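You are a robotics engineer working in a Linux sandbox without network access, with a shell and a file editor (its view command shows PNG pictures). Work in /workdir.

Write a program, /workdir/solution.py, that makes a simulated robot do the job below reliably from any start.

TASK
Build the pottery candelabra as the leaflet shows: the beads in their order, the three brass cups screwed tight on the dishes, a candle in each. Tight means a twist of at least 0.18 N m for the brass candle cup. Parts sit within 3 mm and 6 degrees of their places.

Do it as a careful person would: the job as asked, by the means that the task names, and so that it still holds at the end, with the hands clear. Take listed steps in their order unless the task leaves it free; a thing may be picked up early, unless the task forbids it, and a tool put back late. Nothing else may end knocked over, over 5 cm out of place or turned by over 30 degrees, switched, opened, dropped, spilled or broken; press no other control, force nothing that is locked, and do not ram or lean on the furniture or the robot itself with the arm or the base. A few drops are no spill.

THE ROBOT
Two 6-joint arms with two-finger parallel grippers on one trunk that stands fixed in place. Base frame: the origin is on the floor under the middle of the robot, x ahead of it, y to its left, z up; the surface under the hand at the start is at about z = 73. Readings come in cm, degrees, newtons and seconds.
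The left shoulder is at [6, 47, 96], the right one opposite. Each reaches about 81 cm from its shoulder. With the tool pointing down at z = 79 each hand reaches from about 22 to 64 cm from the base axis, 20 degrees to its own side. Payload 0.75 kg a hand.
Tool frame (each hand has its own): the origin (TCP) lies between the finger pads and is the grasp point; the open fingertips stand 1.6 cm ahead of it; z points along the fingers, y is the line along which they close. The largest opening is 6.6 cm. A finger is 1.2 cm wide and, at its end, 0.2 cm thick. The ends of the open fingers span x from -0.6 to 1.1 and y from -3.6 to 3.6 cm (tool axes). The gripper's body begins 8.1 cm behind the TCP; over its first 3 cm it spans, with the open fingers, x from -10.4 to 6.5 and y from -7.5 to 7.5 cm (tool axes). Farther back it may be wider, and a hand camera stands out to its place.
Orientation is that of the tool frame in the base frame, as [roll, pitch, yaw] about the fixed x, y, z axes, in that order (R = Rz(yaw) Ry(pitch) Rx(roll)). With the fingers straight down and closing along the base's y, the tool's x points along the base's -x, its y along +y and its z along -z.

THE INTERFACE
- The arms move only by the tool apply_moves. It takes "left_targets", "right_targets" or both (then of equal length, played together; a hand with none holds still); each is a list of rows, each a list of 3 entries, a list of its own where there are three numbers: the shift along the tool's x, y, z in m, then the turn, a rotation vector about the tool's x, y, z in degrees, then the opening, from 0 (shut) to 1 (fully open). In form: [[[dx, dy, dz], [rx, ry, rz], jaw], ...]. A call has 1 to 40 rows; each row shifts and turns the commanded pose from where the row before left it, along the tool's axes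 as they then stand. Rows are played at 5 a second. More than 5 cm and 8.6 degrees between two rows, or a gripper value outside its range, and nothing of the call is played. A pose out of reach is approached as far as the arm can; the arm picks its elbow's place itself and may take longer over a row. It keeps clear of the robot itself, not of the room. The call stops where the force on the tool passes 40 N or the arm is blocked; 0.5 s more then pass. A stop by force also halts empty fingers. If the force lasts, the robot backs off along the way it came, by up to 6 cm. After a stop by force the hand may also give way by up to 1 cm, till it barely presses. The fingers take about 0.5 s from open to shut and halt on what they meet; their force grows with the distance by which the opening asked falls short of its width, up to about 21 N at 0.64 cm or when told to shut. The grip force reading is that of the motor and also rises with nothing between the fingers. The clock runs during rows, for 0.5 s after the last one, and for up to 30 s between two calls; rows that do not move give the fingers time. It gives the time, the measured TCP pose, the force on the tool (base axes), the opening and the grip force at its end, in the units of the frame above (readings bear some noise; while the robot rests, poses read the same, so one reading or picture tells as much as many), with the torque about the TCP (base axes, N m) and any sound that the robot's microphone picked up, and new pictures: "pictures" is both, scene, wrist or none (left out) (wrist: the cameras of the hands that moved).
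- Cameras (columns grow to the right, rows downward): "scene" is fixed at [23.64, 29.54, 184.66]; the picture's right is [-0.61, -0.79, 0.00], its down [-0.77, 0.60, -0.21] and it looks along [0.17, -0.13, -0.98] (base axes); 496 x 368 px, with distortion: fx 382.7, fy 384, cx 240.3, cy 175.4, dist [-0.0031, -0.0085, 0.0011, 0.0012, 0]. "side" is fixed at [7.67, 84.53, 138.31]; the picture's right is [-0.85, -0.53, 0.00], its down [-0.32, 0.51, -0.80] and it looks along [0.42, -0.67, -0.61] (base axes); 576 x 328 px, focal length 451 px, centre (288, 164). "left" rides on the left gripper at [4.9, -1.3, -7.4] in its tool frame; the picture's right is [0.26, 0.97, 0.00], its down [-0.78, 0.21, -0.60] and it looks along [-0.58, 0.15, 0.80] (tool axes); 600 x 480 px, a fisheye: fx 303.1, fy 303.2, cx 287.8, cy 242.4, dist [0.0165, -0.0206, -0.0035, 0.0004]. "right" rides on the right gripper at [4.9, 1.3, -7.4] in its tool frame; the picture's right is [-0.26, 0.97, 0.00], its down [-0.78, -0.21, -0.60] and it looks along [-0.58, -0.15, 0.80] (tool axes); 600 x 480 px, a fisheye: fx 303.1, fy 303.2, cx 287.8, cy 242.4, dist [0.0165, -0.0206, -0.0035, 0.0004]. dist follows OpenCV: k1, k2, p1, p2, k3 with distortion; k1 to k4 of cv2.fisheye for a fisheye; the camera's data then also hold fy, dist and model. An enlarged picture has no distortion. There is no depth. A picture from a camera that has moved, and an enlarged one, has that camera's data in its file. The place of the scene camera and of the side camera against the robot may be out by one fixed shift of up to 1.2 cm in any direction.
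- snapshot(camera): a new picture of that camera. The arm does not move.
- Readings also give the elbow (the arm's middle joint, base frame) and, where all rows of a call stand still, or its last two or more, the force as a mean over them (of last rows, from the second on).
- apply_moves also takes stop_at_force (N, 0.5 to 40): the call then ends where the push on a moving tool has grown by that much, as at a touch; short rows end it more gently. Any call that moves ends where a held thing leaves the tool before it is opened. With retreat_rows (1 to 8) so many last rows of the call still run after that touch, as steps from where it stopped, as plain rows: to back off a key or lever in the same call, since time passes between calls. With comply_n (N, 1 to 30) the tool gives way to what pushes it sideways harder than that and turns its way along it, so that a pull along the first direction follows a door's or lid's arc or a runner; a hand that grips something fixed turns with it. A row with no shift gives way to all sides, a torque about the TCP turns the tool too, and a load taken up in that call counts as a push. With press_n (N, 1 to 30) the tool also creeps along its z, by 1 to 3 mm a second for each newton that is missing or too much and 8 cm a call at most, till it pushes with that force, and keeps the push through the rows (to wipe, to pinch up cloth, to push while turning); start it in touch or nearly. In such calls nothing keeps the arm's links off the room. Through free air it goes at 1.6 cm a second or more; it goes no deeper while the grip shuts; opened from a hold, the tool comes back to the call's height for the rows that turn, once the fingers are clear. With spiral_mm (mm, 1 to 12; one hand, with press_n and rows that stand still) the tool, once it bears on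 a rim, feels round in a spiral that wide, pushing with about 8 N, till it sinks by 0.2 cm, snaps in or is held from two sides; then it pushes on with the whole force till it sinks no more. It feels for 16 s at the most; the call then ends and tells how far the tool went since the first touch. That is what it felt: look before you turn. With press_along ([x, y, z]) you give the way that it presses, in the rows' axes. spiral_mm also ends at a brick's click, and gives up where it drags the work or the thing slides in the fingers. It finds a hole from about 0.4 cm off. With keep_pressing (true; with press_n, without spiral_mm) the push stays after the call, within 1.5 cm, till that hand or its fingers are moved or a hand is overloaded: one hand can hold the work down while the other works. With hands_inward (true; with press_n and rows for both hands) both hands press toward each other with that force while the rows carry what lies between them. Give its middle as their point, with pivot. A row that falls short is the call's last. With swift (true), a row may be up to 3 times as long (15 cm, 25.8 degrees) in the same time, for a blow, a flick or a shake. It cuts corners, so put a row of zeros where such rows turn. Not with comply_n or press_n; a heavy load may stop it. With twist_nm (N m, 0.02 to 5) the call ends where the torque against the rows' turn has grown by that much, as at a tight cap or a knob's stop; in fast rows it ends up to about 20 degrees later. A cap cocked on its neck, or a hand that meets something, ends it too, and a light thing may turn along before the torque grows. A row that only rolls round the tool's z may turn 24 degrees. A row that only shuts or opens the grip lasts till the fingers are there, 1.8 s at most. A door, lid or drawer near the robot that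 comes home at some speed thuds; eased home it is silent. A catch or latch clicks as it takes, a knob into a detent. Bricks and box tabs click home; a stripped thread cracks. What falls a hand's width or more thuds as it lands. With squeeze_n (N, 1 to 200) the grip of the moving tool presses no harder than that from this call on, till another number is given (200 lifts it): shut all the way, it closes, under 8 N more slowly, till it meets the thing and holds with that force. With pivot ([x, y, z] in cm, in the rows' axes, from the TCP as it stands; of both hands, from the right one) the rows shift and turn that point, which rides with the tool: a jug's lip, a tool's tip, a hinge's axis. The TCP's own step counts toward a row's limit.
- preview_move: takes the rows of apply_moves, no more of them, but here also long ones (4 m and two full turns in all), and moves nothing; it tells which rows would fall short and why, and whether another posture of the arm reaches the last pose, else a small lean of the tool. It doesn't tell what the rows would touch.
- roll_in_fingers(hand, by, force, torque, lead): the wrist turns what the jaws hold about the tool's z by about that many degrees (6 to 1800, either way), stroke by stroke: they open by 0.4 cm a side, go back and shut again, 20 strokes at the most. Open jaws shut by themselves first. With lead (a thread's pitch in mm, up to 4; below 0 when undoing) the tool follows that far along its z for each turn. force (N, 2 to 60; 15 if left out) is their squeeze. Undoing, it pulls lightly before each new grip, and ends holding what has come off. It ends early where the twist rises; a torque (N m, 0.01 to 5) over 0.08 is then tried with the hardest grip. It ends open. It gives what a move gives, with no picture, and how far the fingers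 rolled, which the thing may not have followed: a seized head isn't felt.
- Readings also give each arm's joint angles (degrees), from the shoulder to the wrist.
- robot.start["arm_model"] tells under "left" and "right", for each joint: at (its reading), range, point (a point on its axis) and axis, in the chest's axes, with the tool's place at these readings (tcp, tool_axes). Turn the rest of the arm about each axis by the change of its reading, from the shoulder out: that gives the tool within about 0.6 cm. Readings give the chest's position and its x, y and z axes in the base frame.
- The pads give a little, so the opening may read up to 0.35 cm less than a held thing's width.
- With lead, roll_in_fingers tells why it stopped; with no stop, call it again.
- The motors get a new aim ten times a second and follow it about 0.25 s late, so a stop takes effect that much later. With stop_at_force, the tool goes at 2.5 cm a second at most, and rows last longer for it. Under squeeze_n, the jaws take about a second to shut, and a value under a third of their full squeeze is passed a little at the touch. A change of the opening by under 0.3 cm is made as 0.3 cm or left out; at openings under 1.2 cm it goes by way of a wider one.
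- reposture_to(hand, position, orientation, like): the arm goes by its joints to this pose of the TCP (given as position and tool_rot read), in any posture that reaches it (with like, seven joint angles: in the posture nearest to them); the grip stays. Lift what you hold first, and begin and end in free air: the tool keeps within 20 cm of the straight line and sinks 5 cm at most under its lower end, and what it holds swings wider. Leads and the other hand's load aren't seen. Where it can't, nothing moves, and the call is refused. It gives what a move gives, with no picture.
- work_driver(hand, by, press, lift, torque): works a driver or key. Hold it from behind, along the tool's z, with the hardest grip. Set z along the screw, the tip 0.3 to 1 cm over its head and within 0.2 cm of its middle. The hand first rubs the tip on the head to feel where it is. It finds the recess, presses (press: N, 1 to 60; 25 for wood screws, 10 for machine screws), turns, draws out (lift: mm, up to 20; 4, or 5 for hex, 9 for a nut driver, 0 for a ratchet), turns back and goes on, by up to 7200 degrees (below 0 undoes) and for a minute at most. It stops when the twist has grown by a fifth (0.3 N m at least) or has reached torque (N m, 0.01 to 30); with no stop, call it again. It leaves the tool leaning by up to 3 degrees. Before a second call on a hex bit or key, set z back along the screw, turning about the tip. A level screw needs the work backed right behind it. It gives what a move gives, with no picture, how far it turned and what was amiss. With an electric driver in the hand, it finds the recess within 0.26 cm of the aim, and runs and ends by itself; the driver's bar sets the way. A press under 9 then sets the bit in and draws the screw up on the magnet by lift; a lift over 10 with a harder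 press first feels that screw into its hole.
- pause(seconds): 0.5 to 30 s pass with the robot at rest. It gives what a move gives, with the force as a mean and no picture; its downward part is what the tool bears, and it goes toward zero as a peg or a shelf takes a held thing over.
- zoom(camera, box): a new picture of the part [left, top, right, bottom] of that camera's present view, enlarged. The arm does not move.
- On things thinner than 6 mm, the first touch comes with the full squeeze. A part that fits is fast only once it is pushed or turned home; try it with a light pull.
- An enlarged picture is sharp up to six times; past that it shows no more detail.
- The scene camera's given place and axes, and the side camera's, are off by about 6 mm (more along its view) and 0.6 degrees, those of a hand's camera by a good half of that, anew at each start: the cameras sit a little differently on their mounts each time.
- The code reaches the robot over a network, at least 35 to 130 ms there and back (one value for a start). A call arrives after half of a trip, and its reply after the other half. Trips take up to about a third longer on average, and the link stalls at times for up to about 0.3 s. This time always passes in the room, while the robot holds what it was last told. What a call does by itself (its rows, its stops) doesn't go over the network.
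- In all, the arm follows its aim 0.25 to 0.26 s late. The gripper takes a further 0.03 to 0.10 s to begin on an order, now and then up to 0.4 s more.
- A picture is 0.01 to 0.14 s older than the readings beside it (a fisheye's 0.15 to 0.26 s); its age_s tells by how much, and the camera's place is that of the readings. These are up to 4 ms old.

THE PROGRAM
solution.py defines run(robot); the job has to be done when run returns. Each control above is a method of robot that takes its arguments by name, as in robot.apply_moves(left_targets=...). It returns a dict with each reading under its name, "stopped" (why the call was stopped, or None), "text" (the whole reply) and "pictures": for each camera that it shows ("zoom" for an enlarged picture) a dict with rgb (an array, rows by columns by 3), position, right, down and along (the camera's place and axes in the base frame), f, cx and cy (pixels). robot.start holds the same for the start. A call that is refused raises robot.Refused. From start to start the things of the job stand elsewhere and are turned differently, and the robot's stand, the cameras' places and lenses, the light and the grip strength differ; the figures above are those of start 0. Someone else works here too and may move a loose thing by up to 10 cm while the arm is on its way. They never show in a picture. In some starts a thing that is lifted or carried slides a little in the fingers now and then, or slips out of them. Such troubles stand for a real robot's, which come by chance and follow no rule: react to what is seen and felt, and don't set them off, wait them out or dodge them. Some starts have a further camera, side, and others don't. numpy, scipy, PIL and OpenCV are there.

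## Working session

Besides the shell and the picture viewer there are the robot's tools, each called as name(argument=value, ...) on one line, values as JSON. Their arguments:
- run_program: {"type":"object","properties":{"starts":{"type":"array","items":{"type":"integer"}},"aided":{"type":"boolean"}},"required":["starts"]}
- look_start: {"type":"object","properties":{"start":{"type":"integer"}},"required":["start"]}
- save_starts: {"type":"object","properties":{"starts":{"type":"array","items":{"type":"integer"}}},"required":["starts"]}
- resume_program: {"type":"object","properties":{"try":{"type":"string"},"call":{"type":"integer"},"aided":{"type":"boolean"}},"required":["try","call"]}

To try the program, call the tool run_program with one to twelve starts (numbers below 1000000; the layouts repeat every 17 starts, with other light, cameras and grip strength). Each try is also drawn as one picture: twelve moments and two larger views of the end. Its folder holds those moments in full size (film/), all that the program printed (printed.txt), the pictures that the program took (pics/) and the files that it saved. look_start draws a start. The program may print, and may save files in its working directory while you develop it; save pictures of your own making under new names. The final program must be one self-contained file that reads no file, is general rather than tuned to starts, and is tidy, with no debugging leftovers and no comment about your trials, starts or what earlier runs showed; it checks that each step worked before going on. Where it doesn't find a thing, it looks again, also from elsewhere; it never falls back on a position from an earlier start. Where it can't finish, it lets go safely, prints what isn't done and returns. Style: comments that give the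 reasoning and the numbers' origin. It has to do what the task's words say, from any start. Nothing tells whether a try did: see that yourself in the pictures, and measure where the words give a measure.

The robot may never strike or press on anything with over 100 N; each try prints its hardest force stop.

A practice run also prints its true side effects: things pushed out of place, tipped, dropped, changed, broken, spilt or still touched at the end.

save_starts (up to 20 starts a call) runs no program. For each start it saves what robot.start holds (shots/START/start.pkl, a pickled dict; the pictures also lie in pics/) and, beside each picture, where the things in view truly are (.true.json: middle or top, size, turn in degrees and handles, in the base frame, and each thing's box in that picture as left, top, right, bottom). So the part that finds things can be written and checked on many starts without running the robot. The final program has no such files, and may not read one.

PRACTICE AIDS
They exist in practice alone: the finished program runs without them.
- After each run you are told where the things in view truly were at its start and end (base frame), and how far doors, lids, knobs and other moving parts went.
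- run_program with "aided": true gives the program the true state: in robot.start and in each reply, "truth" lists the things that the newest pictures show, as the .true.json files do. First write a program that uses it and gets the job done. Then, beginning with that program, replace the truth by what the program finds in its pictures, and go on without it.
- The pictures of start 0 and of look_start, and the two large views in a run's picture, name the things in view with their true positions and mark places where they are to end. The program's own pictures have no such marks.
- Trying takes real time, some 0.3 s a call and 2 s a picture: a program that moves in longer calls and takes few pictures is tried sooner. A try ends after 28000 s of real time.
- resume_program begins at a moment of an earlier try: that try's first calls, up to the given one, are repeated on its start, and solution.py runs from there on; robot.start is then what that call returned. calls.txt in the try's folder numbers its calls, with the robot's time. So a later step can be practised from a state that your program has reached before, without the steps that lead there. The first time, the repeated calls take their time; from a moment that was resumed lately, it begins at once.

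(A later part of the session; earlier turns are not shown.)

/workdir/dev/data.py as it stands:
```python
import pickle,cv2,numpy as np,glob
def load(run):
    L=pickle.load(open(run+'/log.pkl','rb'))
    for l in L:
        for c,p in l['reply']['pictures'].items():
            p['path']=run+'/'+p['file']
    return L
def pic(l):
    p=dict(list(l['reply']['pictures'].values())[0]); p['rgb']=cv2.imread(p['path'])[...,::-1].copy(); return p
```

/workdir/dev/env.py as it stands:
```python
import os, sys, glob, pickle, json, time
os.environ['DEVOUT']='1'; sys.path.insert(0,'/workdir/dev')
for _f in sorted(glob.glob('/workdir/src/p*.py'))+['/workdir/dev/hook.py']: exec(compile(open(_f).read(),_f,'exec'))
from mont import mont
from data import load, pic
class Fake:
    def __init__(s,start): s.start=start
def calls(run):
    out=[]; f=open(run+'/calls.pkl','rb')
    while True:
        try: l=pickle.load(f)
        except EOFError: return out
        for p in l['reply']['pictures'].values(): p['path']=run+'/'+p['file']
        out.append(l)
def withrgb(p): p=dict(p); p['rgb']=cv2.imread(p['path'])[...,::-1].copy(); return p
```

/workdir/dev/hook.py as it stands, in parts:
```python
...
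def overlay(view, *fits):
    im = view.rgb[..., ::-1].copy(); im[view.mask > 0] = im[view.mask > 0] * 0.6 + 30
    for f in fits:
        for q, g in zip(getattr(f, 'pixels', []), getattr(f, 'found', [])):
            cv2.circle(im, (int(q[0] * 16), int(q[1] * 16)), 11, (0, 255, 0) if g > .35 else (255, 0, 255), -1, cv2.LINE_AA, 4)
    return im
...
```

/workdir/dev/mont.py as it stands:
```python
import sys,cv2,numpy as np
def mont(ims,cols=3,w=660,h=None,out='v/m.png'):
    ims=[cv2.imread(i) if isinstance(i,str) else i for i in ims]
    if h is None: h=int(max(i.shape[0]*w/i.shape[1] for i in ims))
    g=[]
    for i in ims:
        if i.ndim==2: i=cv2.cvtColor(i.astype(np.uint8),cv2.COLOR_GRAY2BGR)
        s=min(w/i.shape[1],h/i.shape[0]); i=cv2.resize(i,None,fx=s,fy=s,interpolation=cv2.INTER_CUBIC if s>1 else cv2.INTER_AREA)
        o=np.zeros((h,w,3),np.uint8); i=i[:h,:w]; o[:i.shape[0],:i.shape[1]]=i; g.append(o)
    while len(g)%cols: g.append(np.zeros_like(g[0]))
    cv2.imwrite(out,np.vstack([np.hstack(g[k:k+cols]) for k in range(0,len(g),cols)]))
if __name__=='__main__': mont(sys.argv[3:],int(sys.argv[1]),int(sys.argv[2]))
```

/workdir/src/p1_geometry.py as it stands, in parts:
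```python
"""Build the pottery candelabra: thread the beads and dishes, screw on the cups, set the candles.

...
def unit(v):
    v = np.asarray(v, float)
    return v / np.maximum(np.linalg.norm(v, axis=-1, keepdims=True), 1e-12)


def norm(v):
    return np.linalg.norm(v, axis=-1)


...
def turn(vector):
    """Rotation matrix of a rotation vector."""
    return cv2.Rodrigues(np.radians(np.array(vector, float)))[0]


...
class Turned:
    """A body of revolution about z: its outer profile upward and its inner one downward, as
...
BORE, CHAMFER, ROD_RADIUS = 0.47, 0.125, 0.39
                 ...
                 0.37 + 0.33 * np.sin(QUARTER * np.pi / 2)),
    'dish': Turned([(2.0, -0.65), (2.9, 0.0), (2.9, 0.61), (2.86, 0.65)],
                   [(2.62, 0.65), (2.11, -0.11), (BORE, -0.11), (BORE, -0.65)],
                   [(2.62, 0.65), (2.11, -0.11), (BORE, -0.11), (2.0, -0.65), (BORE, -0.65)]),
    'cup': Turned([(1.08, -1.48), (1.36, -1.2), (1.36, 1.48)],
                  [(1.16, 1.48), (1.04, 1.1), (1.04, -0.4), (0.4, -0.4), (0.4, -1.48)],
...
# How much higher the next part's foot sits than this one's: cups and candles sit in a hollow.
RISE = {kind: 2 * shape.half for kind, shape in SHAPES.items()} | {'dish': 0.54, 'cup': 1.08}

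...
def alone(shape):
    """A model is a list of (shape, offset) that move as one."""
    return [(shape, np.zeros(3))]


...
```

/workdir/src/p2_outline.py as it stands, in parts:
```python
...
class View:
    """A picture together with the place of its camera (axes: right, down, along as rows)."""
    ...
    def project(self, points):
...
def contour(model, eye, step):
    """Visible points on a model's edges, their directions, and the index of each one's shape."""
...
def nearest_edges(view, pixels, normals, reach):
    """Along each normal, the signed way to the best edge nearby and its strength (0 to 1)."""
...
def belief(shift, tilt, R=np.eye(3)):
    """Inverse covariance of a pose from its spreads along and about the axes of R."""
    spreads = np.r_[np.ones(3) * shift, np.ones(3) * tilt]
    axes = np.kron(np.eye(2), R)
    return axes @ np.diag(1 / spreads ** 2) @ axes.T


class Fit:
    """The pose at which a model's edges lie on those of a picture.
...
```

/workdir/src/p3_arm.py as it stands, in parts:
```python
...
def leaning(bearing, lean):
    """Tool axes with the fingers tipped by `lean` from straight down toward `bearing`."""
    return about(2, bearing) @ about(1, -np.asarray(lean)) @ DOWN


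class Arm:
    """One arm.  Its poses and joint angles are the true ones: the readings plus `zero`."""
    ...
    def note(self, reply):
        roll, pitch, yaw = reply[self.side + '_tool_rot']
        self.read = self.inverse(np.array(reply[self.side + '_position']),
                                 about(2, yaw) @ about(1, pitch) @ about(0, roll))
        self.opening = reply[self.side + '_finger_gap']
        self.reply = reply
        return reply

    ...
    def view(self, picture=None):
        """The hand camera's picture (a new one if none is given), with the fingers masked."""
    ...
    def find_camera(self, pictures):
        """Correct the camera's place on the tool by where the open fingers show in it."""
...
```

```bash
cd /workdir; tail -n +13 runs/011_start9/debug.txt; ls runs/011_start9 | grep ov_ | tr '\n' ' '
```

```text
[15 34s] ===== diamond left 20 [43.2 28.1 75.1]
[16 38s] part diamond 0.76 [ 1.11 -0.52 -0.27] [0.09 0.4  0.01]
[18 41s] at grasp [-0.04 -0.1   0.13]
[19 42s] gap 4.0 33.0 [ 0.17 -0.11 -0.03]
[20 43s] inhand 0.89 [0.41 0.   0.89] [ 0.01 -0.09 -0.11] [ 0.83 -0.26 -0.31] gap 4.0
[21 46s] inhand 0.87 [0.41 0.01 0.89] [0. 0. 0.] [-0.09  0.12  0.04] gap 4.0
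[21 46s] sight left score 0.90 len 67 doubt 0.22 [-0.01 -0.01  0.01 -0.05  0.05  0.32]
[22 48s] inhand 0.90 [0.41 0.01 0.89] [ 0.  0. -0.] [-0.06  0.06  0.02] gap 4.0
[22 48s] sight left score 0.91 len 52 doubt 0.20 [-0.05 -0.01  0.   -0.04  0.14  0.3 ]
[25 51s] settle 2 0.07
[25 51s] above [-0.05  0.04  0.32]
[26 52s] entered [ 0.04 -0.06 -0.78] [-1.1, -0.8, 1.3]
[26 52s] inhand 0.89 [0.41 0.01 0.89] [0. 0. 0.] [-0.01  0.02  0.  ] gap 4.0
[27 54s] down [-0.06 -0.16 -8.13] -8.049999999999999 [0.0, -1.1, 1.7]
[29 58s] sight left score 0.80 len 118 doubt 0.22 [-0.07 -0.01 -0.05  0.02  0.06  0.07]
[30 60s] ===== ball left 20 [35.5 30.5 74.6]
[31 63s] part ball 0.78 [ 1.27 -0.62 -0.24] [ 1.02  1.28 -0.  ]
[33 66s] at grasp [ 0.12 -0.22  0.02]
[34 67s] gap 3.6 32.9 [ 0.12 -0.14 -0.01]
[35 68s] inhand 0.79 [0.47 0.03 0.82] [-0.05  0.11 -0.01] [-0.32  0.6   0.14] gap 3.6
[36 71s] inhand 0.74 [0.54 0.   0.64] [ 0.07 -0.02 -0.18] [-1.52  1.61  0.64] gap 3.6
[36 71s] sight left score 0.87 len 113 doubt 0.21 [-0.03 -0.   -0.    0.01  0.02  0.09]
[37 73s] inhand 0.77 [0.51 0.04 0.68] [-0.02  0.04  0.03] [-1.09  0.34  0.47] gap 3.6
[37 73s] sight left score 0.89 len 94 doubt 0.19 [-0.06 -0.03  0.06 -0.03  0.13  0.16]
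[41 77s] settle 3 0.07
[41 77s] above [-0.03 -0.06  0.36]
[42 78s] entered [ 0.03 -0.17 -0.94] [0.0, -1.0, 0.4]
[42 78s] inhand 0.78 [0.54 0.03 0.64] [ 0.03 -0.01 -0.03] [-0.63 -2.11  0.36] gap 3.6
[43 80s] down [ 0.08 -0.2  -5.71] -5.65 [-0.3, -1.1, 1.0]
[45 84s] sight left score 0.65 len 113 doubt 0.21 [-0.12 -0.11 -0.02 -0.09  0.14  0.06]
[46 85s] ===== disc left 27 [58.1  4.5 74.6]
[47 89s] part disc 0.89 [ 1.23 -0.55 -0.32] [ 0.75  0.66 -0.01]
[49 92s] at grasp [0.02 0.04 0.1 ]
[50 94s] gap 4.81 32.8 [-0.03 -0.06 -0.01]
[51 95s] inhand 0.91 [0.32 0.01 1.28] [-0.01  0.06 -0.01] [-0.13 -0.08  0.07] gap 4.81
[52 99s] inhand 0.86 [0.33 0.01 1.3 ] [ 0.01 -0.    0.02] [ 0.28 -0.02 -0.15] gap 4.81
[52 99s] sight left score 0.25 len 88 doubt 0.20 [ 0.63 -0.1   0.27 -0.26 -0.69  0.25]
[53 102s] inhand 0.83 [0.32 0.01 1.33] [-0.01  0.    0.03] [ 0.31 -0.04 -0.16] gap 4.81
[53 102s] sight left score 0.68 len 77 doubt 0.19 [-0.16 -0.02 -0.04  0.01  0.12  0.06]
[56 104s] settle 2 0.04
[56 104s] above [-0.03  0.03  0.34]
[57 106s] entered [ 0.14  0.39 -0.01] [-3.5, 4.8, 14.8]
[57 106s] inhand 0.82 [0.32 0.01 1.33] [ 0. -0. -0.] [ 0.2  -0.11 -0.11] gap 4.81
[58 107s] down [ 0.67  0.9  -0.71] -2.45 [-1.1, -1.4, 16.5]
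[60 110s] sight left score 0.55 len 130 doubt 0.21 [-0.11 -0.06  0.05 -0.04  0.04 -0.13]
[61 112s] ===== dish right 35 [ 49.6 -28.6  74.5]
[62 116s] part dish 0.67 [ 0.6  -1.06 -0.03] [-0.34 -1.14  0.05]
[64 119s] at grasp [-0.08  0.06  0.06]
[65 121s] gap 5.63 32.7 [ 0.31 -0.05  0.  ]
[66 122s] inhand 0.64 [ 0.46 -0.02  1.27] [ 0.06  0.03 -0.14] [ 0.12  1.26 -0.07] gap 5.63
[67 127s] inhand 0.57 [ 0.48 -0.02  1.24] [ 0.02 -0.01 -0.02] [ 0.25  0.08 -0.18] gap 5.63
[67 127s] sight right score 0.40 len 58 doubt 0.20 [ 0.23 -0.02  0.11 -0.02 -0.39  0.11]
[68 129s] inhand 0.59 [ 0.49 -0.02  1.24] [ 0.    0.   -0.01] [-0.12  0.02  0.09] gap 5.63
[68 129s] sight right score 0.53 len 53 doubt 0.19 [ 0.25 -0.1   0.12 -0.17 -0.53  0.21]
[73 133s] settle 4 0.04
[73 133s] above [0.02 0.01 0.28]
[74 134s] entered [-0.19  0.02 -0.23] [-1.0, -2.0, 4.0]
[74 134s] inhand 0.57 [ 0.48 -0.02  1.23] [-0.01  0.01 -0.  ] [-0.16 -0.25  0.11] gap 5.63
[75 135s] down [-0.23  0.05 -0.23] -1.0499999999999998 [-1.2, -1.3, 6.2]
[77 139s] sight right score 0.29 len 91 doubt 0.19 [ 0.03 -0.1  -0.05 -0.21 -0.14  0.13]
ov_0004_base.jpg ov_0005_base.jpg ov_0006_base.jpg ov_0007_base.jpg ov_0008_base.jpg ov_0010_base.jpg ov_0011_base.jpg ov_0012_base.jpg ov_0013_base.jpg ov_0014_base.jpg ov_0016_part.jpg ov_0020_hand.jpg ov_0021_base.jpg ov_0021_hand.jpg ov_0022_base.jpg ov_0022_hand.jpg ov_0026_hand.jpg ov_0029_base.jpg ov_0031_part.jpg ov_0035_hand.jpg ov_0036_base.jpg ov_0036_hand.jpg ov_0037_base.jpg ov_0037_hand.jpg ov_0042_hand.jpg ov_0045_base.jpg ov_0047_part.jpg ov_0051_hand.jpg ov_0052_base.jpg ov_0052_hand.jpg ov_0053_base.jpg ov_0053_hand.jpg ov_0057_hand.jpg ov_0060_base.jpg ov_0062_part.jpg ov_0066_hand.jpg ov_0067_base.jpg ov_0067_hand.jpg ov_0068_base.jpg ov_0068_hand.jpg ov_0074_hand.jpg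 ov_0077_base.jpg 
```

```bash
cd /workdir/runs/011_start9; python3 - <<'E'
import sys; sys.path.insert(0,'/workdir/dev')
from mont import mont; import cv2
f='ov_0022_hand ov_0022_base ov_0037_hand ov_0045_base ov_0052_base ov_0053_base ov_0053_hand ov_0057_hand ov_0068_hand'.split()
mont([cv2.imread(i+'.jpg')[0:380,60:540] for i in f],3,640,out='/workdir/v/m.png')
E
```

```text
(no output)
```

View /workdir/v/m.png

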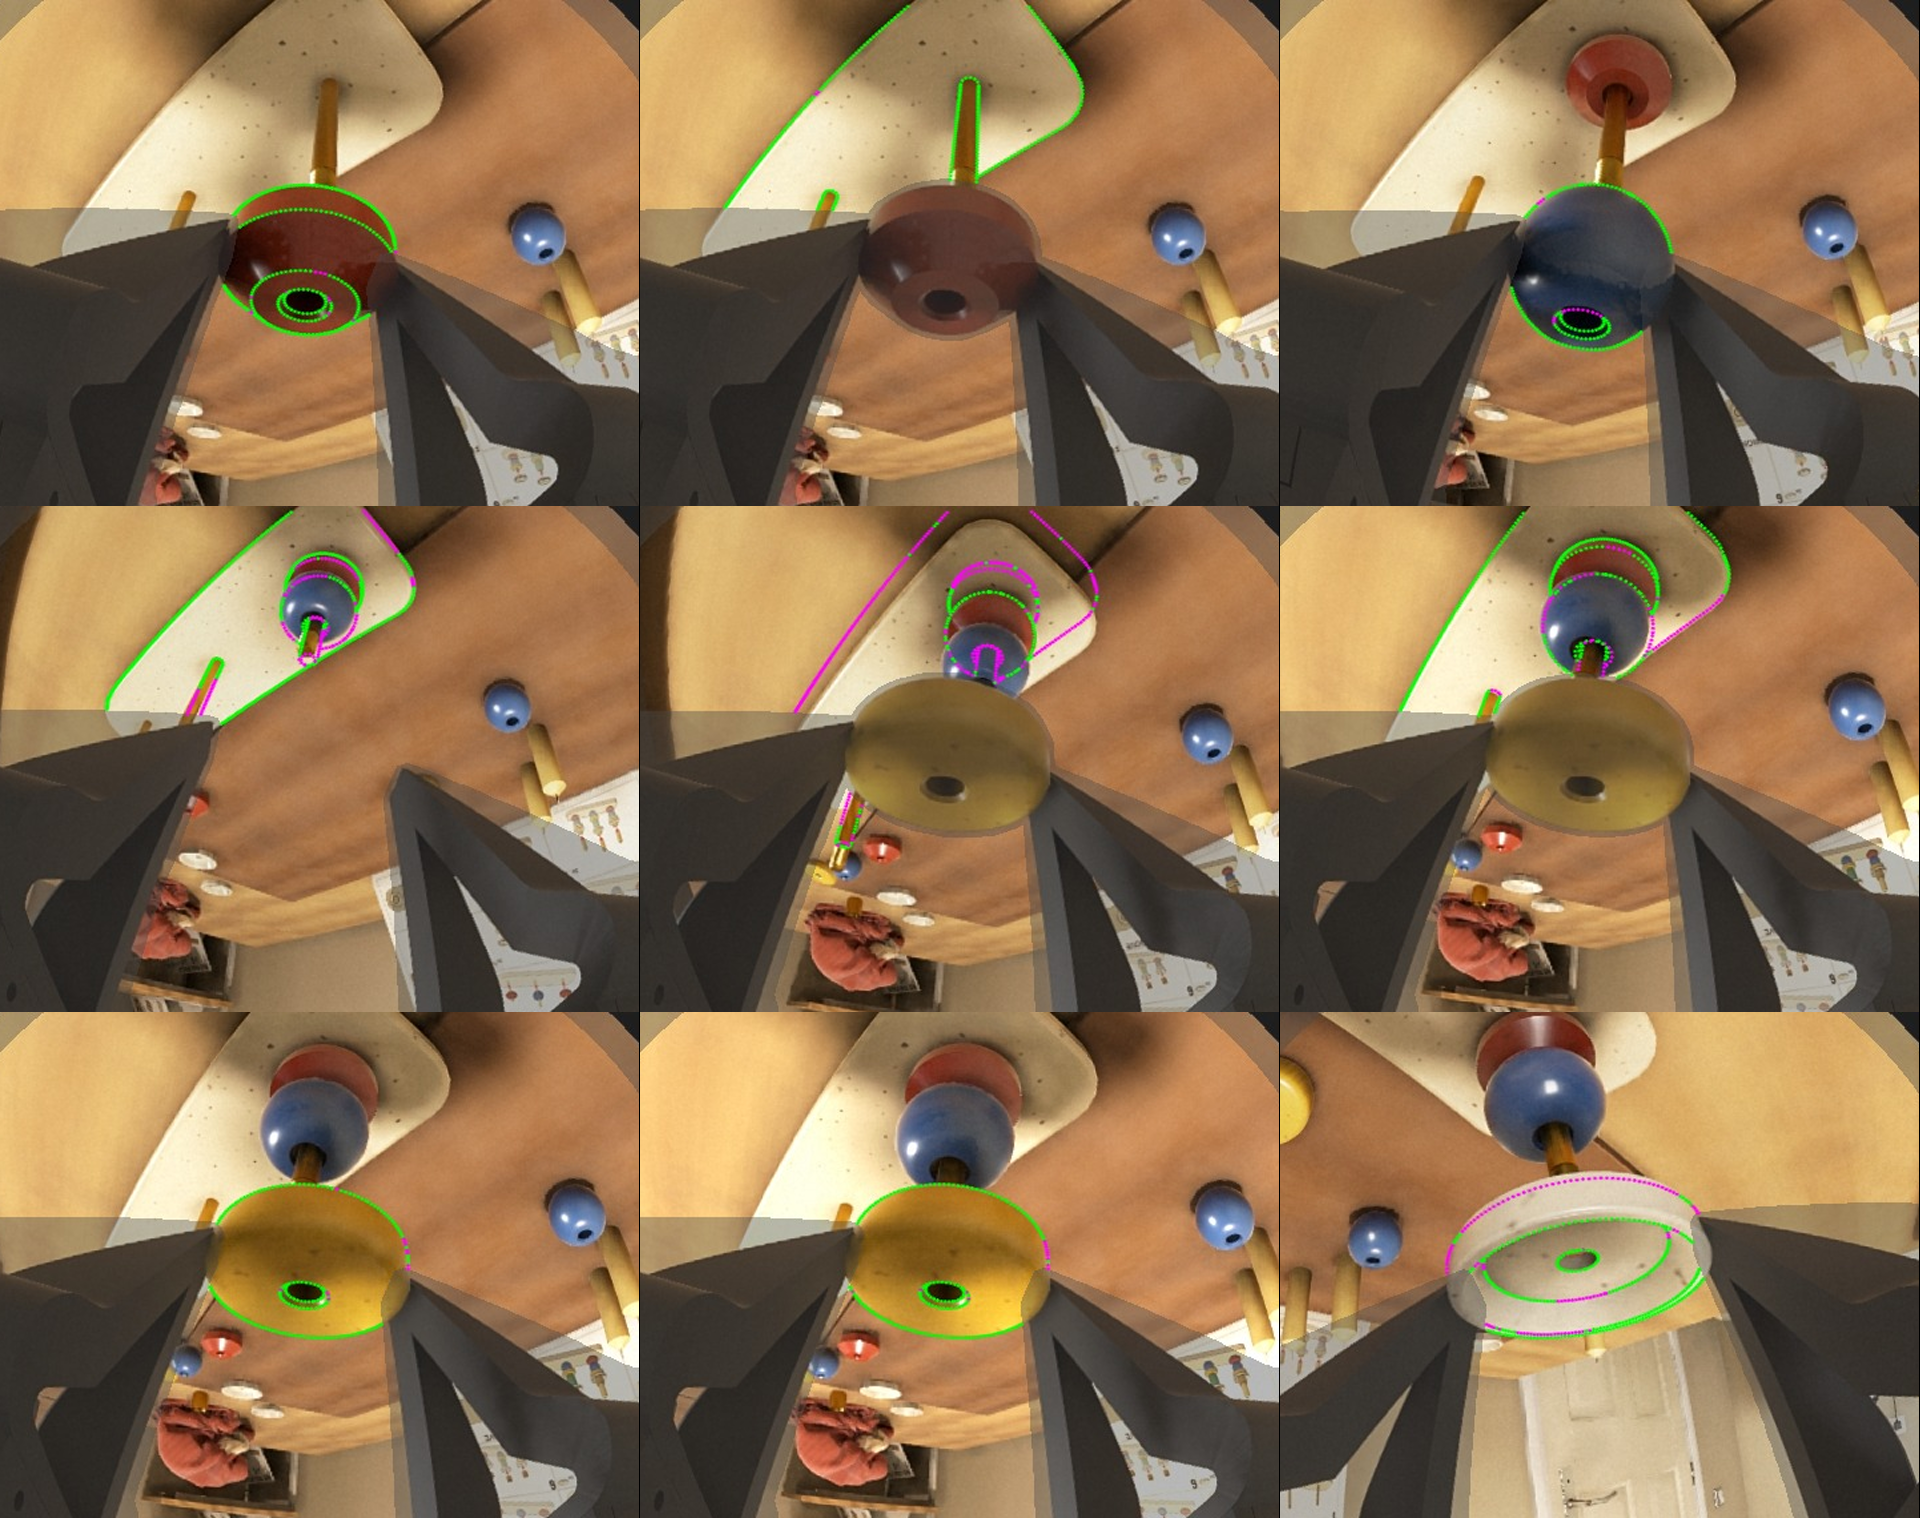

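```bash
cd /workdir/runs/011_start9; python3 - <<'E'
import sys; sys.path.insert(0,'/workdir/dev')
from mont import mont; import cv2
mont([cv2.imread('im_0068_right.png')[90:280,160:410],cv2.imread('im_0066_right.png')[90:280,160:410],cv2.imread('im_0077_right.png')[0:285,100:475],cv2.imread('ov_0062_part.jpg')[40:230,160:410]],2,800,out='/workdir/v/m.png')
E
```

```text
(no output)
```

View /workdir/v/m.png

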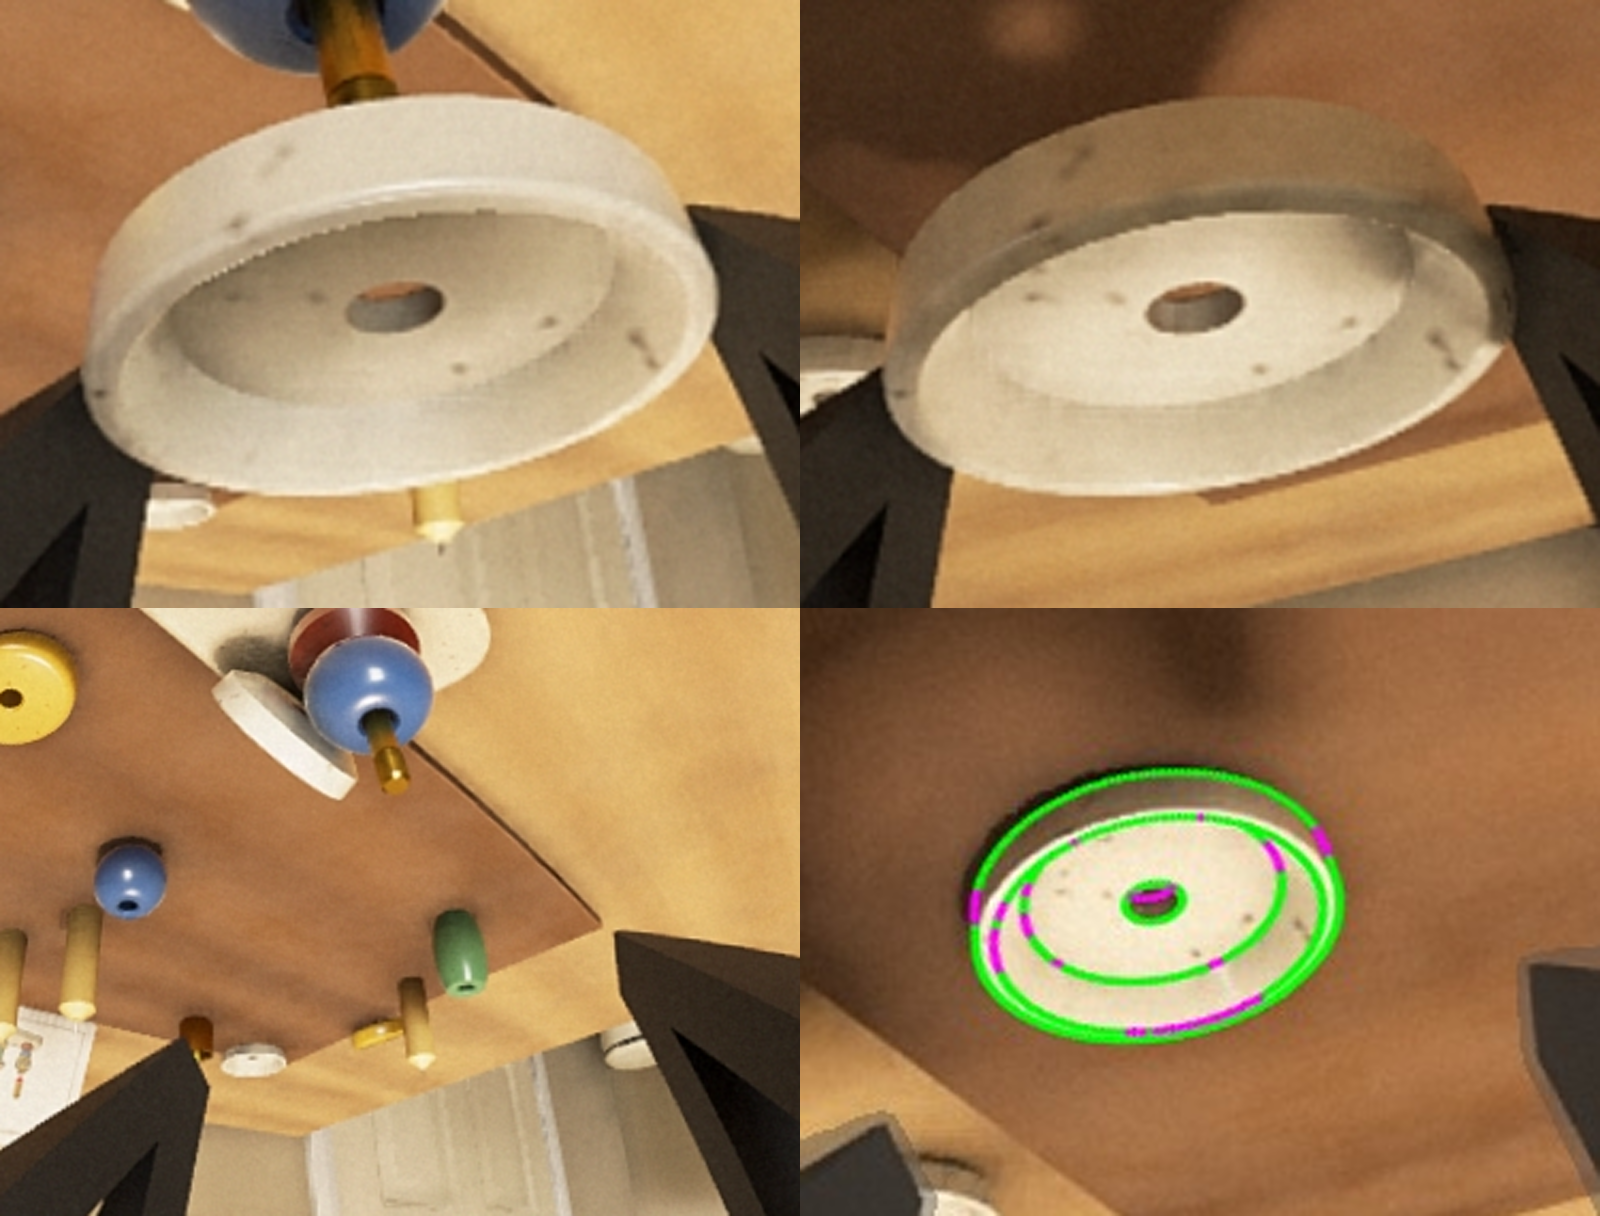

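```bash
cd /workdir; cat > dev/shapefit.py <<'E'
from scipy.spatial import cKDTree
def shapefit(make,P,O,prior=.15,sched=(5,4,3,2,1.5,1.5,1.5)):
    """O: dicts with v,p,R,w ; make(P)->model"""
    P=np.array(P,float); P0=P.copy()
    def near(v,m,p,R,E):
        X,T,_=contour(m,(v.eye-p)@R,.02); X=X@R.T+p; uv=v.project(X); i=cKDTree(uv).query(E)[1]
        t=unit(v.project(X[i]+T[i]@R.T*.01)-uv[i]); return uv[i],t[:,::-1]*[1,-1]
    for sg in sched:
        H=np.eye(len(P))/prior**2; g=(P0-P)/prior**2; m=make(P); ms=[make(P+e*.02) for e in np.eye(len(P))]
        for o in O:
            v=o['v']; f=Fit(v,m,(o['p'],o['R']),o['w'],(sg*1.5,sg,sg),o.setdefault('e',(o['p'],o['R'])),.1); o['p'],o['R'],o['f']=f.p,f.R,f; p,R=f.p,f.R
            U=f.pixels; u0,n=near(v,m,p,R,U); r,st=nearest_edges(v,U,n,sg); w=st/(1+(r/(sg*.5))**2)**2*.2
            d=lambda m_,p_,R_:np.clip(((near(v,m_,p_,R_,U)[0]-u0)*n).sum(1),-1.5,1.5)
            J=np.array([d(m,p+e*.02,R)/.02 for e in np.eye(3)]+[d(m,p,turn(e*.3)@R)/.3 for e in np.eye(3)]+[d(mm,p,R)/.02 for mm in ms]).T
            A=(J.T*w)@J; b=(J.T*w)@r; A[:6,:6]+=o['w']; K=A[6:,:6]@np.linalg.inv(A[:6,:6])
            H+=A[6:,6:]-K@A[:6,6:]; g+=b[6:]-K@b[:6]
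        P=P+np.linalg.solve(H,g)
    print(np.round(P,3).tolist(),'score %.2f'%np.mean([o['f'].score for o in O]),'sd',np.sqrt(np.diag(np.linalg.inv(H))))
    return P
def crop(o,size=130):
    u=o['v'].project(o['p']).astype(int); im=np.pad(overlay(o['v'],o['f']),((300,300),(300,300),(0,0))); return im[u[1]+300-size:u[1]+300+size,u[0]+300-size:u[0]+300+size].copy()
def rawview(p): return View(p,np.array(p['position']),np.array([p['right'],p['down'],p['along']]))
E
cat > dev/t14.py <<'E'
exec(open('dev/env.py').read()); exec(open('dev/shapefit.py').read())
C=calls('runs/011_start9'); st=C[0]['reply']; a=Arm(Fake(st),'right'); a.find_camera([withrgb(st['pictures']['right'])]); O=[]
for n in (66,67,68,74):
    a.note(C[n]['reply']); v=a.view(withrgb(C[n]['reply']['pictures']['right'])); p,R=a.pose
    O.append(dict(v=v,p=p+R@[.48,0,1.24],R=R@(leaning(0,35).T),w=belief([.3,.05,.3],[2,5,2],R)))
obs=pickle.load(open('dev/obs.pkl','rb'))
for o in [o for o in obs if o[0]=='drip'][:8]: O.append(dict(v=rawview(pic(o[1])),p=o[2],R=np.eye(3),w=belief(1,3)))
def make(P):
    rb,rw,zw,zt,ro,ri,zi,rf,zf,r,zh=P
    return alone(Turned([(rb,-.65),(rw,zw),(2.9,zt),(2.9-ro,.65)],[(ri+.08,.65),(ri,zi),(rf,zf),(r,zf),(r,zh),(1.5,-.65)],[(ri,zi),(rf,zf),(r,zf),(r,zh)]))
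P=shapefit(make,[2.3,2.85,-.25,.55,.1,2.6,.58,2.11,-.15,.47,-.6],O)
mont([crop(o) for o in O[:8]],4,450)
E
time python3 dev/t14.py
```

```text
[0 0s] camera right [ 0.39  0.07 -0.39] [ 0.01  0.01 -0.1 ] [np.float64(0.98)]
[2.3, 2.794, -0.292, 0.577, 0.071, 2.605, 0.608, 2.103, -0.153, 0.468, -0.514] score 0.77 sd [0.15 0.01 0.02 0.01 0.02 0.   0.01 0.   0.01 0.   0.02]
real	0m11.527s
user	0m11.502s
sys	0m0.160s
```

View /workdir/v/m.png

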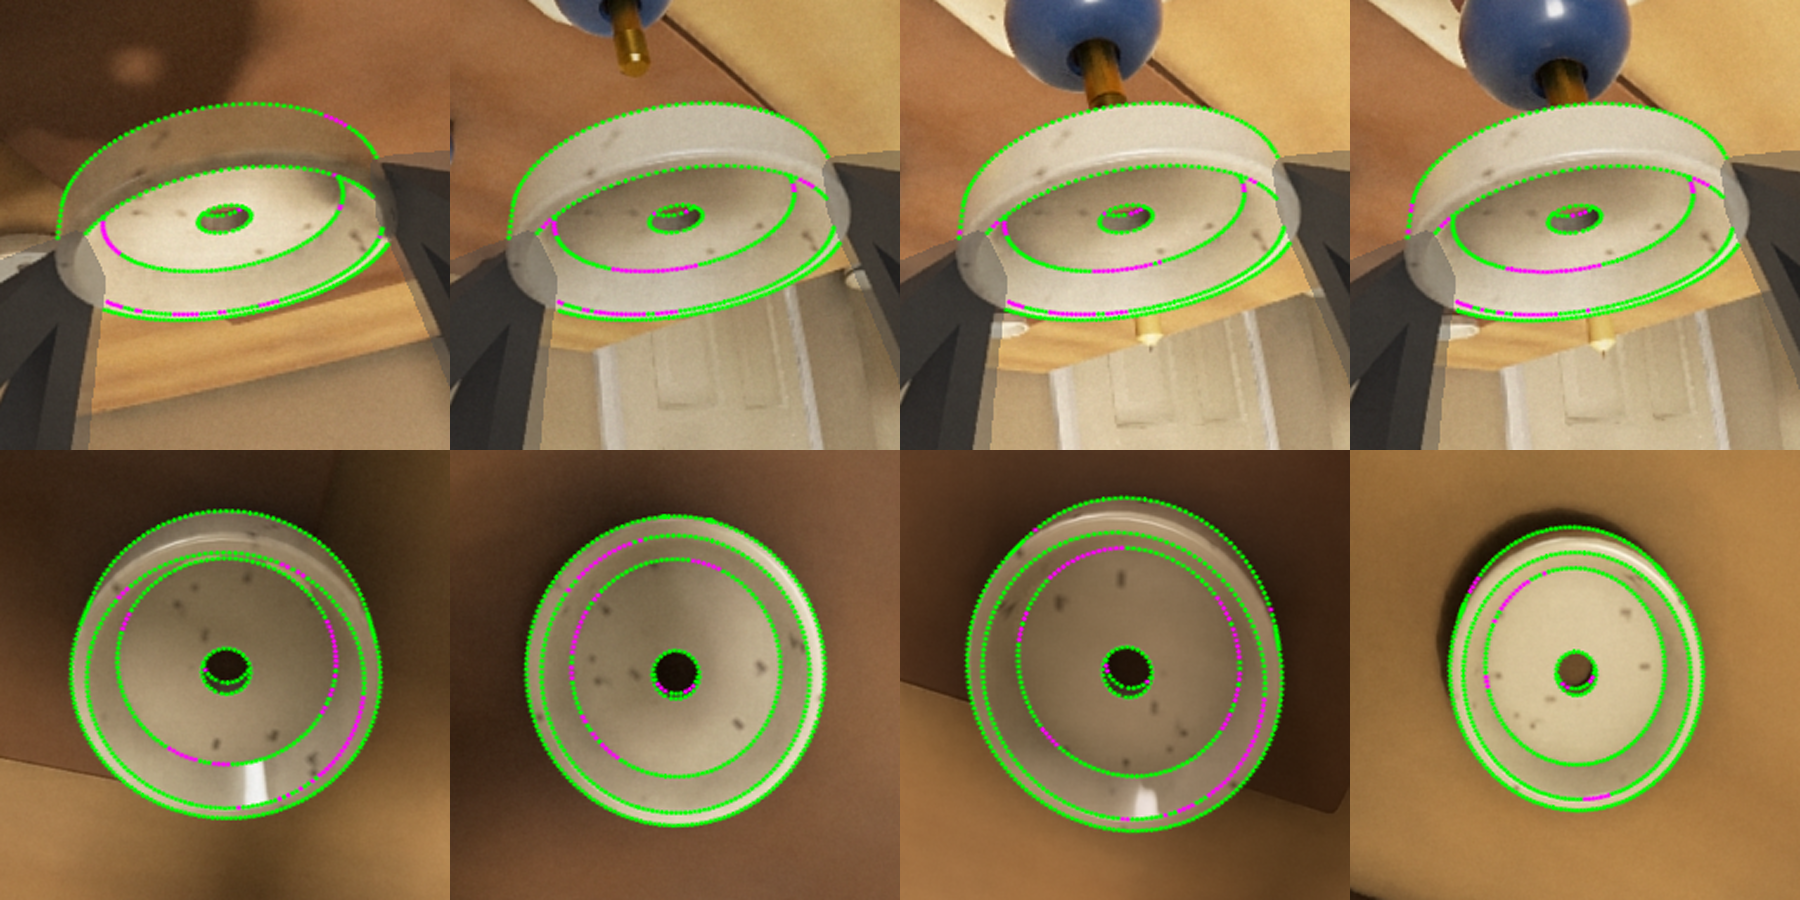

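```bash
cd /workdir; python3 - <<'E'
s=open('src/p1_geometry.py').read()
a=s.index("    'dish': Turned("); b=s.index("    'cup': Turned(")
s=s[:a]+"""    'dish': Turned([(2.3, -0.65), (2.79, -0.29), (2.9, 0.58), (2.83, 0.65)],
                   [(2.68, 0.65), (2.6, 0.61), (2.1, -0.15), (BORE, -0.15), (BORE, -0.52),
                    (BORE + CHAMFER, -0.65)],
                   [(2.6, 0.61), (2.1, -0.15), (BORE, -0.15), (BORE, -0.52), (2.3, -0.65),
                    (BORE + CHAMFER, -0.65)]),
"""+s[b:]
s=s.replace("'dish': 0.54","'dish': 0.5")
open('src/p1_geometry.py','w').write(s)
E
cat > dev/t15.py <<'E'
exec(open('dev/env.py').read()); exec(open('dev/shapefit.py').read())
K=5; xs=90-np.arange(78*K)/K; ys=72-np.arange(146*K)/K
P=np.stack(list(np.meshgrid(xs,ys,indexing='ij'))+[np.full((len(xs),len(ys)),75.)],-1)
out=[];M={}
for run in sorted(glob.glob('runs/00[457]_*')):
    L=load(run); tiles=[rawview(pic(l)) for l in L if l['tag']=='tile']
    if not tiles: continue
    acc=np.zeros(P.shape); W=np.zeros(P.shape[:2])
    for t in tiles:
        uv=t.project(P).astype(np.float32); H,Wd=t.rgb.shape[:2]
        w=np.clip(np.minimum(np.minimum(uv[...,0],Wd-1-uv[...,0]),np.minimum(uv[...,1],H-1-uv[...,1])),0,40)
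        acc+=cv2.remap(t.smooth,uv[...,0],uv[...,1],cv2.INTER_LINEAR)*w[...,None]; W+=w
    im=(acc/np.maximum(W,1e-6)[...,None]).astype(np.float32); s=int(run.split('start')[1]); T=json.load(open(f'shots/{s%17}/pics/000_scene.true.json'))['things']
    M[s]=(im,T,tiles[0].eye); out.append(im[...,::-1].astype(np.uint8)); print(s,tiles[0].eye,tiles[0].rgb.shape,tiles[0].focal,len(T))
pickle.dump(M,open('dev/mosaics.pkl','wb'))
mont(out[:9],3,660)
E
python3 dev/t15.py
```

```text
17 [ 13.28  13.26 220.95] (369, 496, 3) [1390.8 1390.8] 16
22 [ 30.91  29.14 181.5 ] (369, 496, 3) [946.5 946.5] 16
26 [  2.38  26.4  215.49] (369, 496, 3) [1390.8 1390.8] 16
29 [  2.84  49.08 219.66] (369, 496, 3) [1390.8 1390.8] 16
30 [ 22.35 -32.49 179.67] (369, 496, 3) [1104.5 1104.5] 16
32 [ 28.77   2.08 184.44] (369, 496, 3) [1363.9 1363.9] 16
1 [ 26.04  32.16 186.12] (369, 496, 3) [960.6 960.6] 16
14 [ 22.07   9.15 184.79] (369, 496, 3) [1312.9 1312.9] 16
16 [ 74.07  22.9  176.47] (369, 496, 3) [1118.1 1118.1] 16
```

View /workdir/v/m.png

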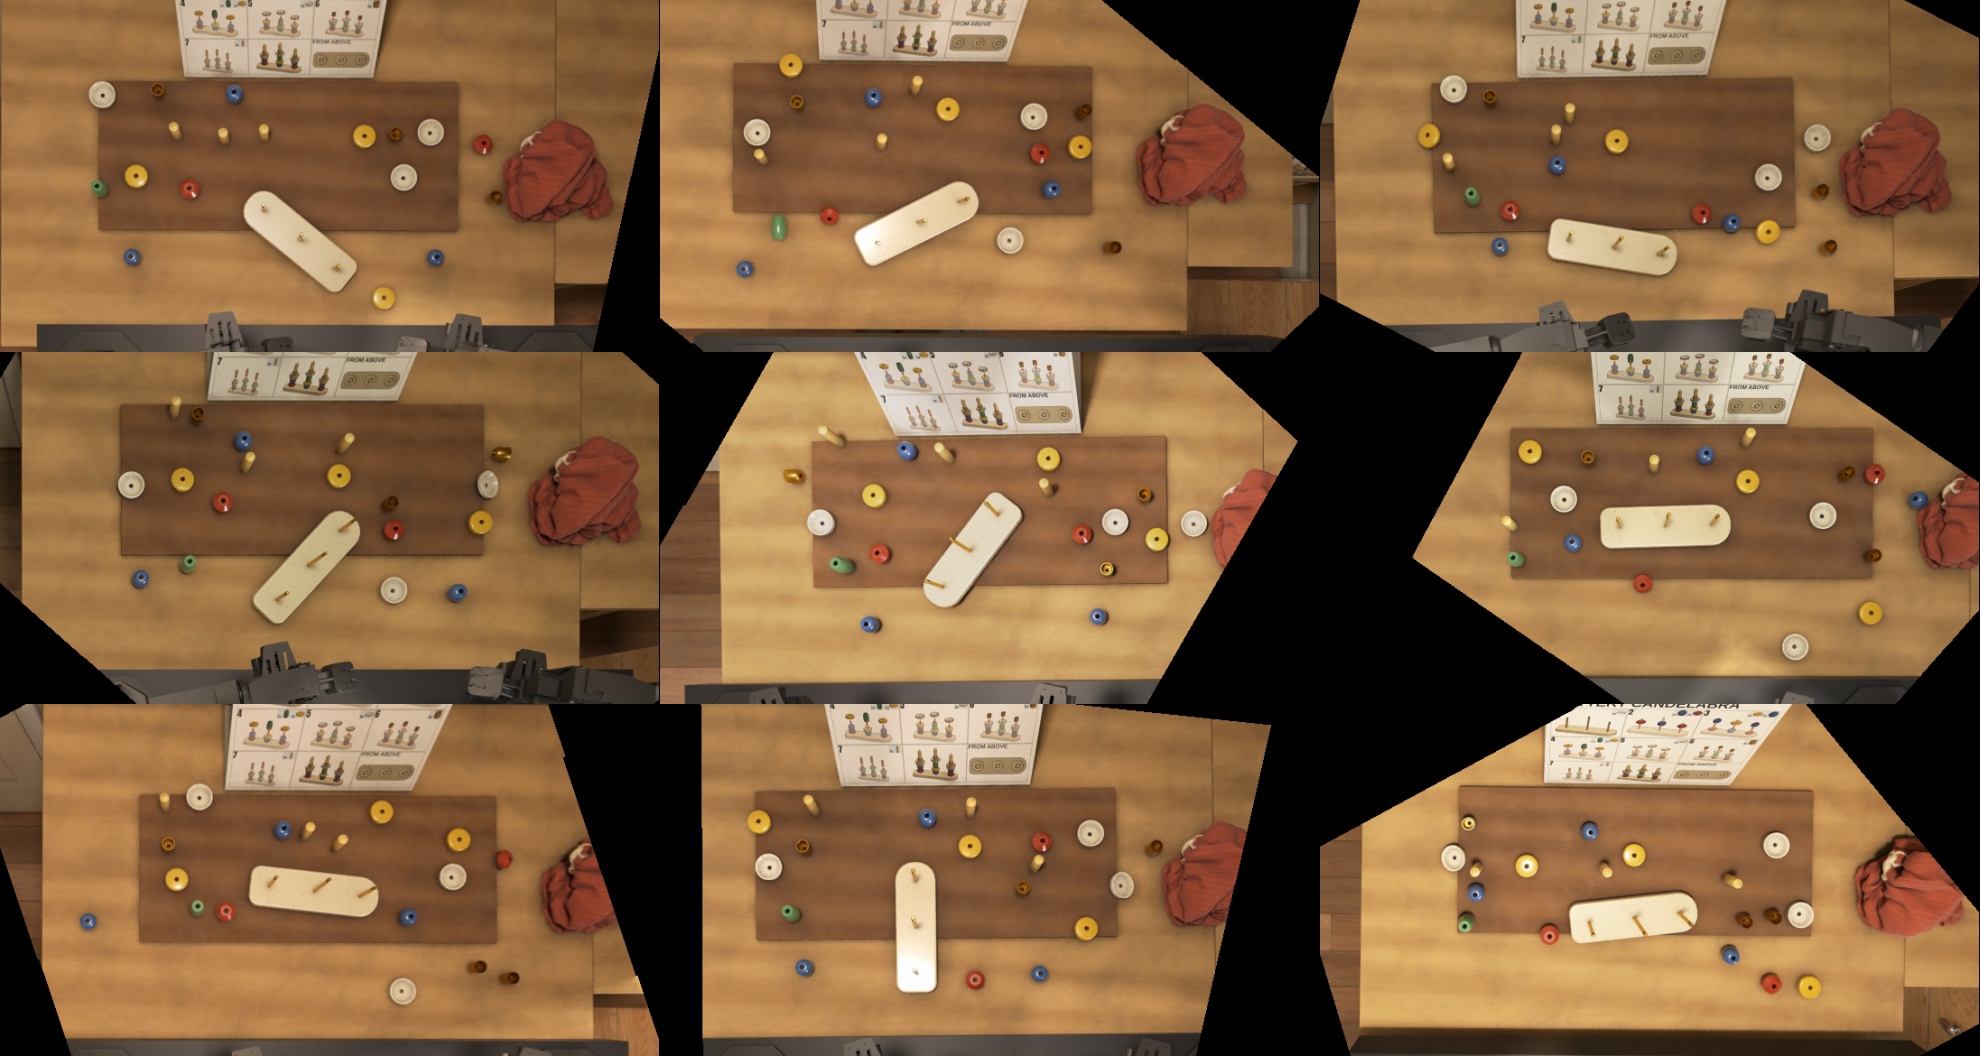

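```bash
cd /workdir; cat > dev/t16.py <<'E'
exec(open('dev/env.py').read())
M=pickle.load(open('dev/mosaics.pkl','rb')); K=5
out=np.full((900,1200,3),255,np.uint8); col=dict(diamond=(0,0,255),ball=(255,0,0),barrel=(0,160,0),disc=(0,200,230),drip=(120,120,120),beeswax=(200,0,200),candelabra=(0,0,0),cup=(0,90,160))
for s,(im,T,eye) in M.items():
    l=np.log(im+6); F=np.dstack([l[...,0]-l[...,1],l[...,1]-l[...,2],l[...,1]])
    c=F[int((90-70)*K):int((90-25)*K),int((72-50)*K):int((72+35)*K)].reshape(-1,3)
    cen=np.array([np.median(c[c[:,2]<np.percentile(c[:,2],35)],0),np.median(c[c[:,2]>np.percentile(c[:,2],70)],0)])
    for _ in range(4):
        k=norm((c[:,None]-cen)*[1,1,.25]).argmin(1); cen=np.array([np.median(c[k==i],0) for i in (0,1)])
    d=norm((F[:,:,None,:2]-cen[:,:2])).min(-1); fg=cv2.GaussianBlur(np.minimum(d,.3),(0,0),4)
    at=lambda t,o:(int((90-t['centre'][0])*K+o[0]),int((72-t['centre'][1])*K+o[1]))
    o=max(((i,j) for i in range(-15,16) for j in range(-15,16)),key=lambda o:sum(fg[at(t,o)] for t in T[1:]))
    print(s,'mat',cen[0],'table',cen[1],'off',np.array(o)/K)
    mid=cen.mean(0)
    def dot(f,c,r=2): cv2.circle(out,(int(500+(f[1]-mid[1])*550),int(500-(f[0]-mid[0])*550)),r,c,-1)
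    for cc in cen: dot(cc,(0,120,0),5)
    rng=np.random.default_rng(0); used=np.zeros(d.shape,np.uint8)
    for t in T:
        y,x=at(t,o); kind=t['name'].split()[0]; r=min(t['size'][:2])/2*K*.7; cv2.circle(used,(x,y),20 if kind!='candelabra' else 80,1,-1)
        for _ in range(12):
            a=rng.uniform(0,7); q=r*np.sqrt(rng.uniform(.15,1)); dot(F[int(y+q*np.sin(a)),int(x+q*np.cos(a))],col[kind])
    b=cv2.GaussianBlur(F[...,1]-mid[1],(0,0),3)*(1-used); b[:90]=0; b[350:]=0; b[:,:60]=0; b[:,620:]=0
    for _ in range(3):
        y,x=np.unravel_index(b.argmax(),b.shape); cv2.circle(b,(int(x),int(y)),12,0,-1)
        for _ in range(12): dot(F[y+rng.integers(-4,5),x+rng.integers(-4,5)],col['cup'])
for v in np.arange(-.8,1.3,.2): cv2.putText(out,'%.1f'%v,(int(490+v*550),890),0,.5,0); cv2.putText(out,'%.1f'%v,(0,int(505-v*550)),0,.5,0)
cv2.imwrite('v/m.png',out)
E
python3 dev/t16.py
```

```text
17 mat [0.39 0.43 4.39] table [0.31 0.48 4.85] off [-0.6 -0.4]
22 mat [0.38 0.41 4.46] table [0.3  0.47 4.93] off [ 0.6 -0.8]
26 mat [0.37 0.42 4.4 ] table [0.28 0.47 4.89] off [-0.6 -2. ]
29 mat [0.37 0.44 4.34] table [0.28 0.5  4.84] off [-1.8  0.2]
30 mat [0.36 0.4  4.68] table [0.21 0.43 5.14] off [0.4 0.6]
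32 mat [0.34 0.39 4.49] table [0.26 0.46 5.01] off [-1.6  0.4]
1 mat [0.41 0.44 4.42] table [0.32 0.49 4.93] off [ 1.2 -1. ]
14 mat [0.38 0.41 4.49] table [0.3  0.47 4.95] off [ 0.4 -1. ]
16 mat [0.37 0.43 4.68] table [0.24 0.48 5.15] off [ 0.6 -2. ]
```

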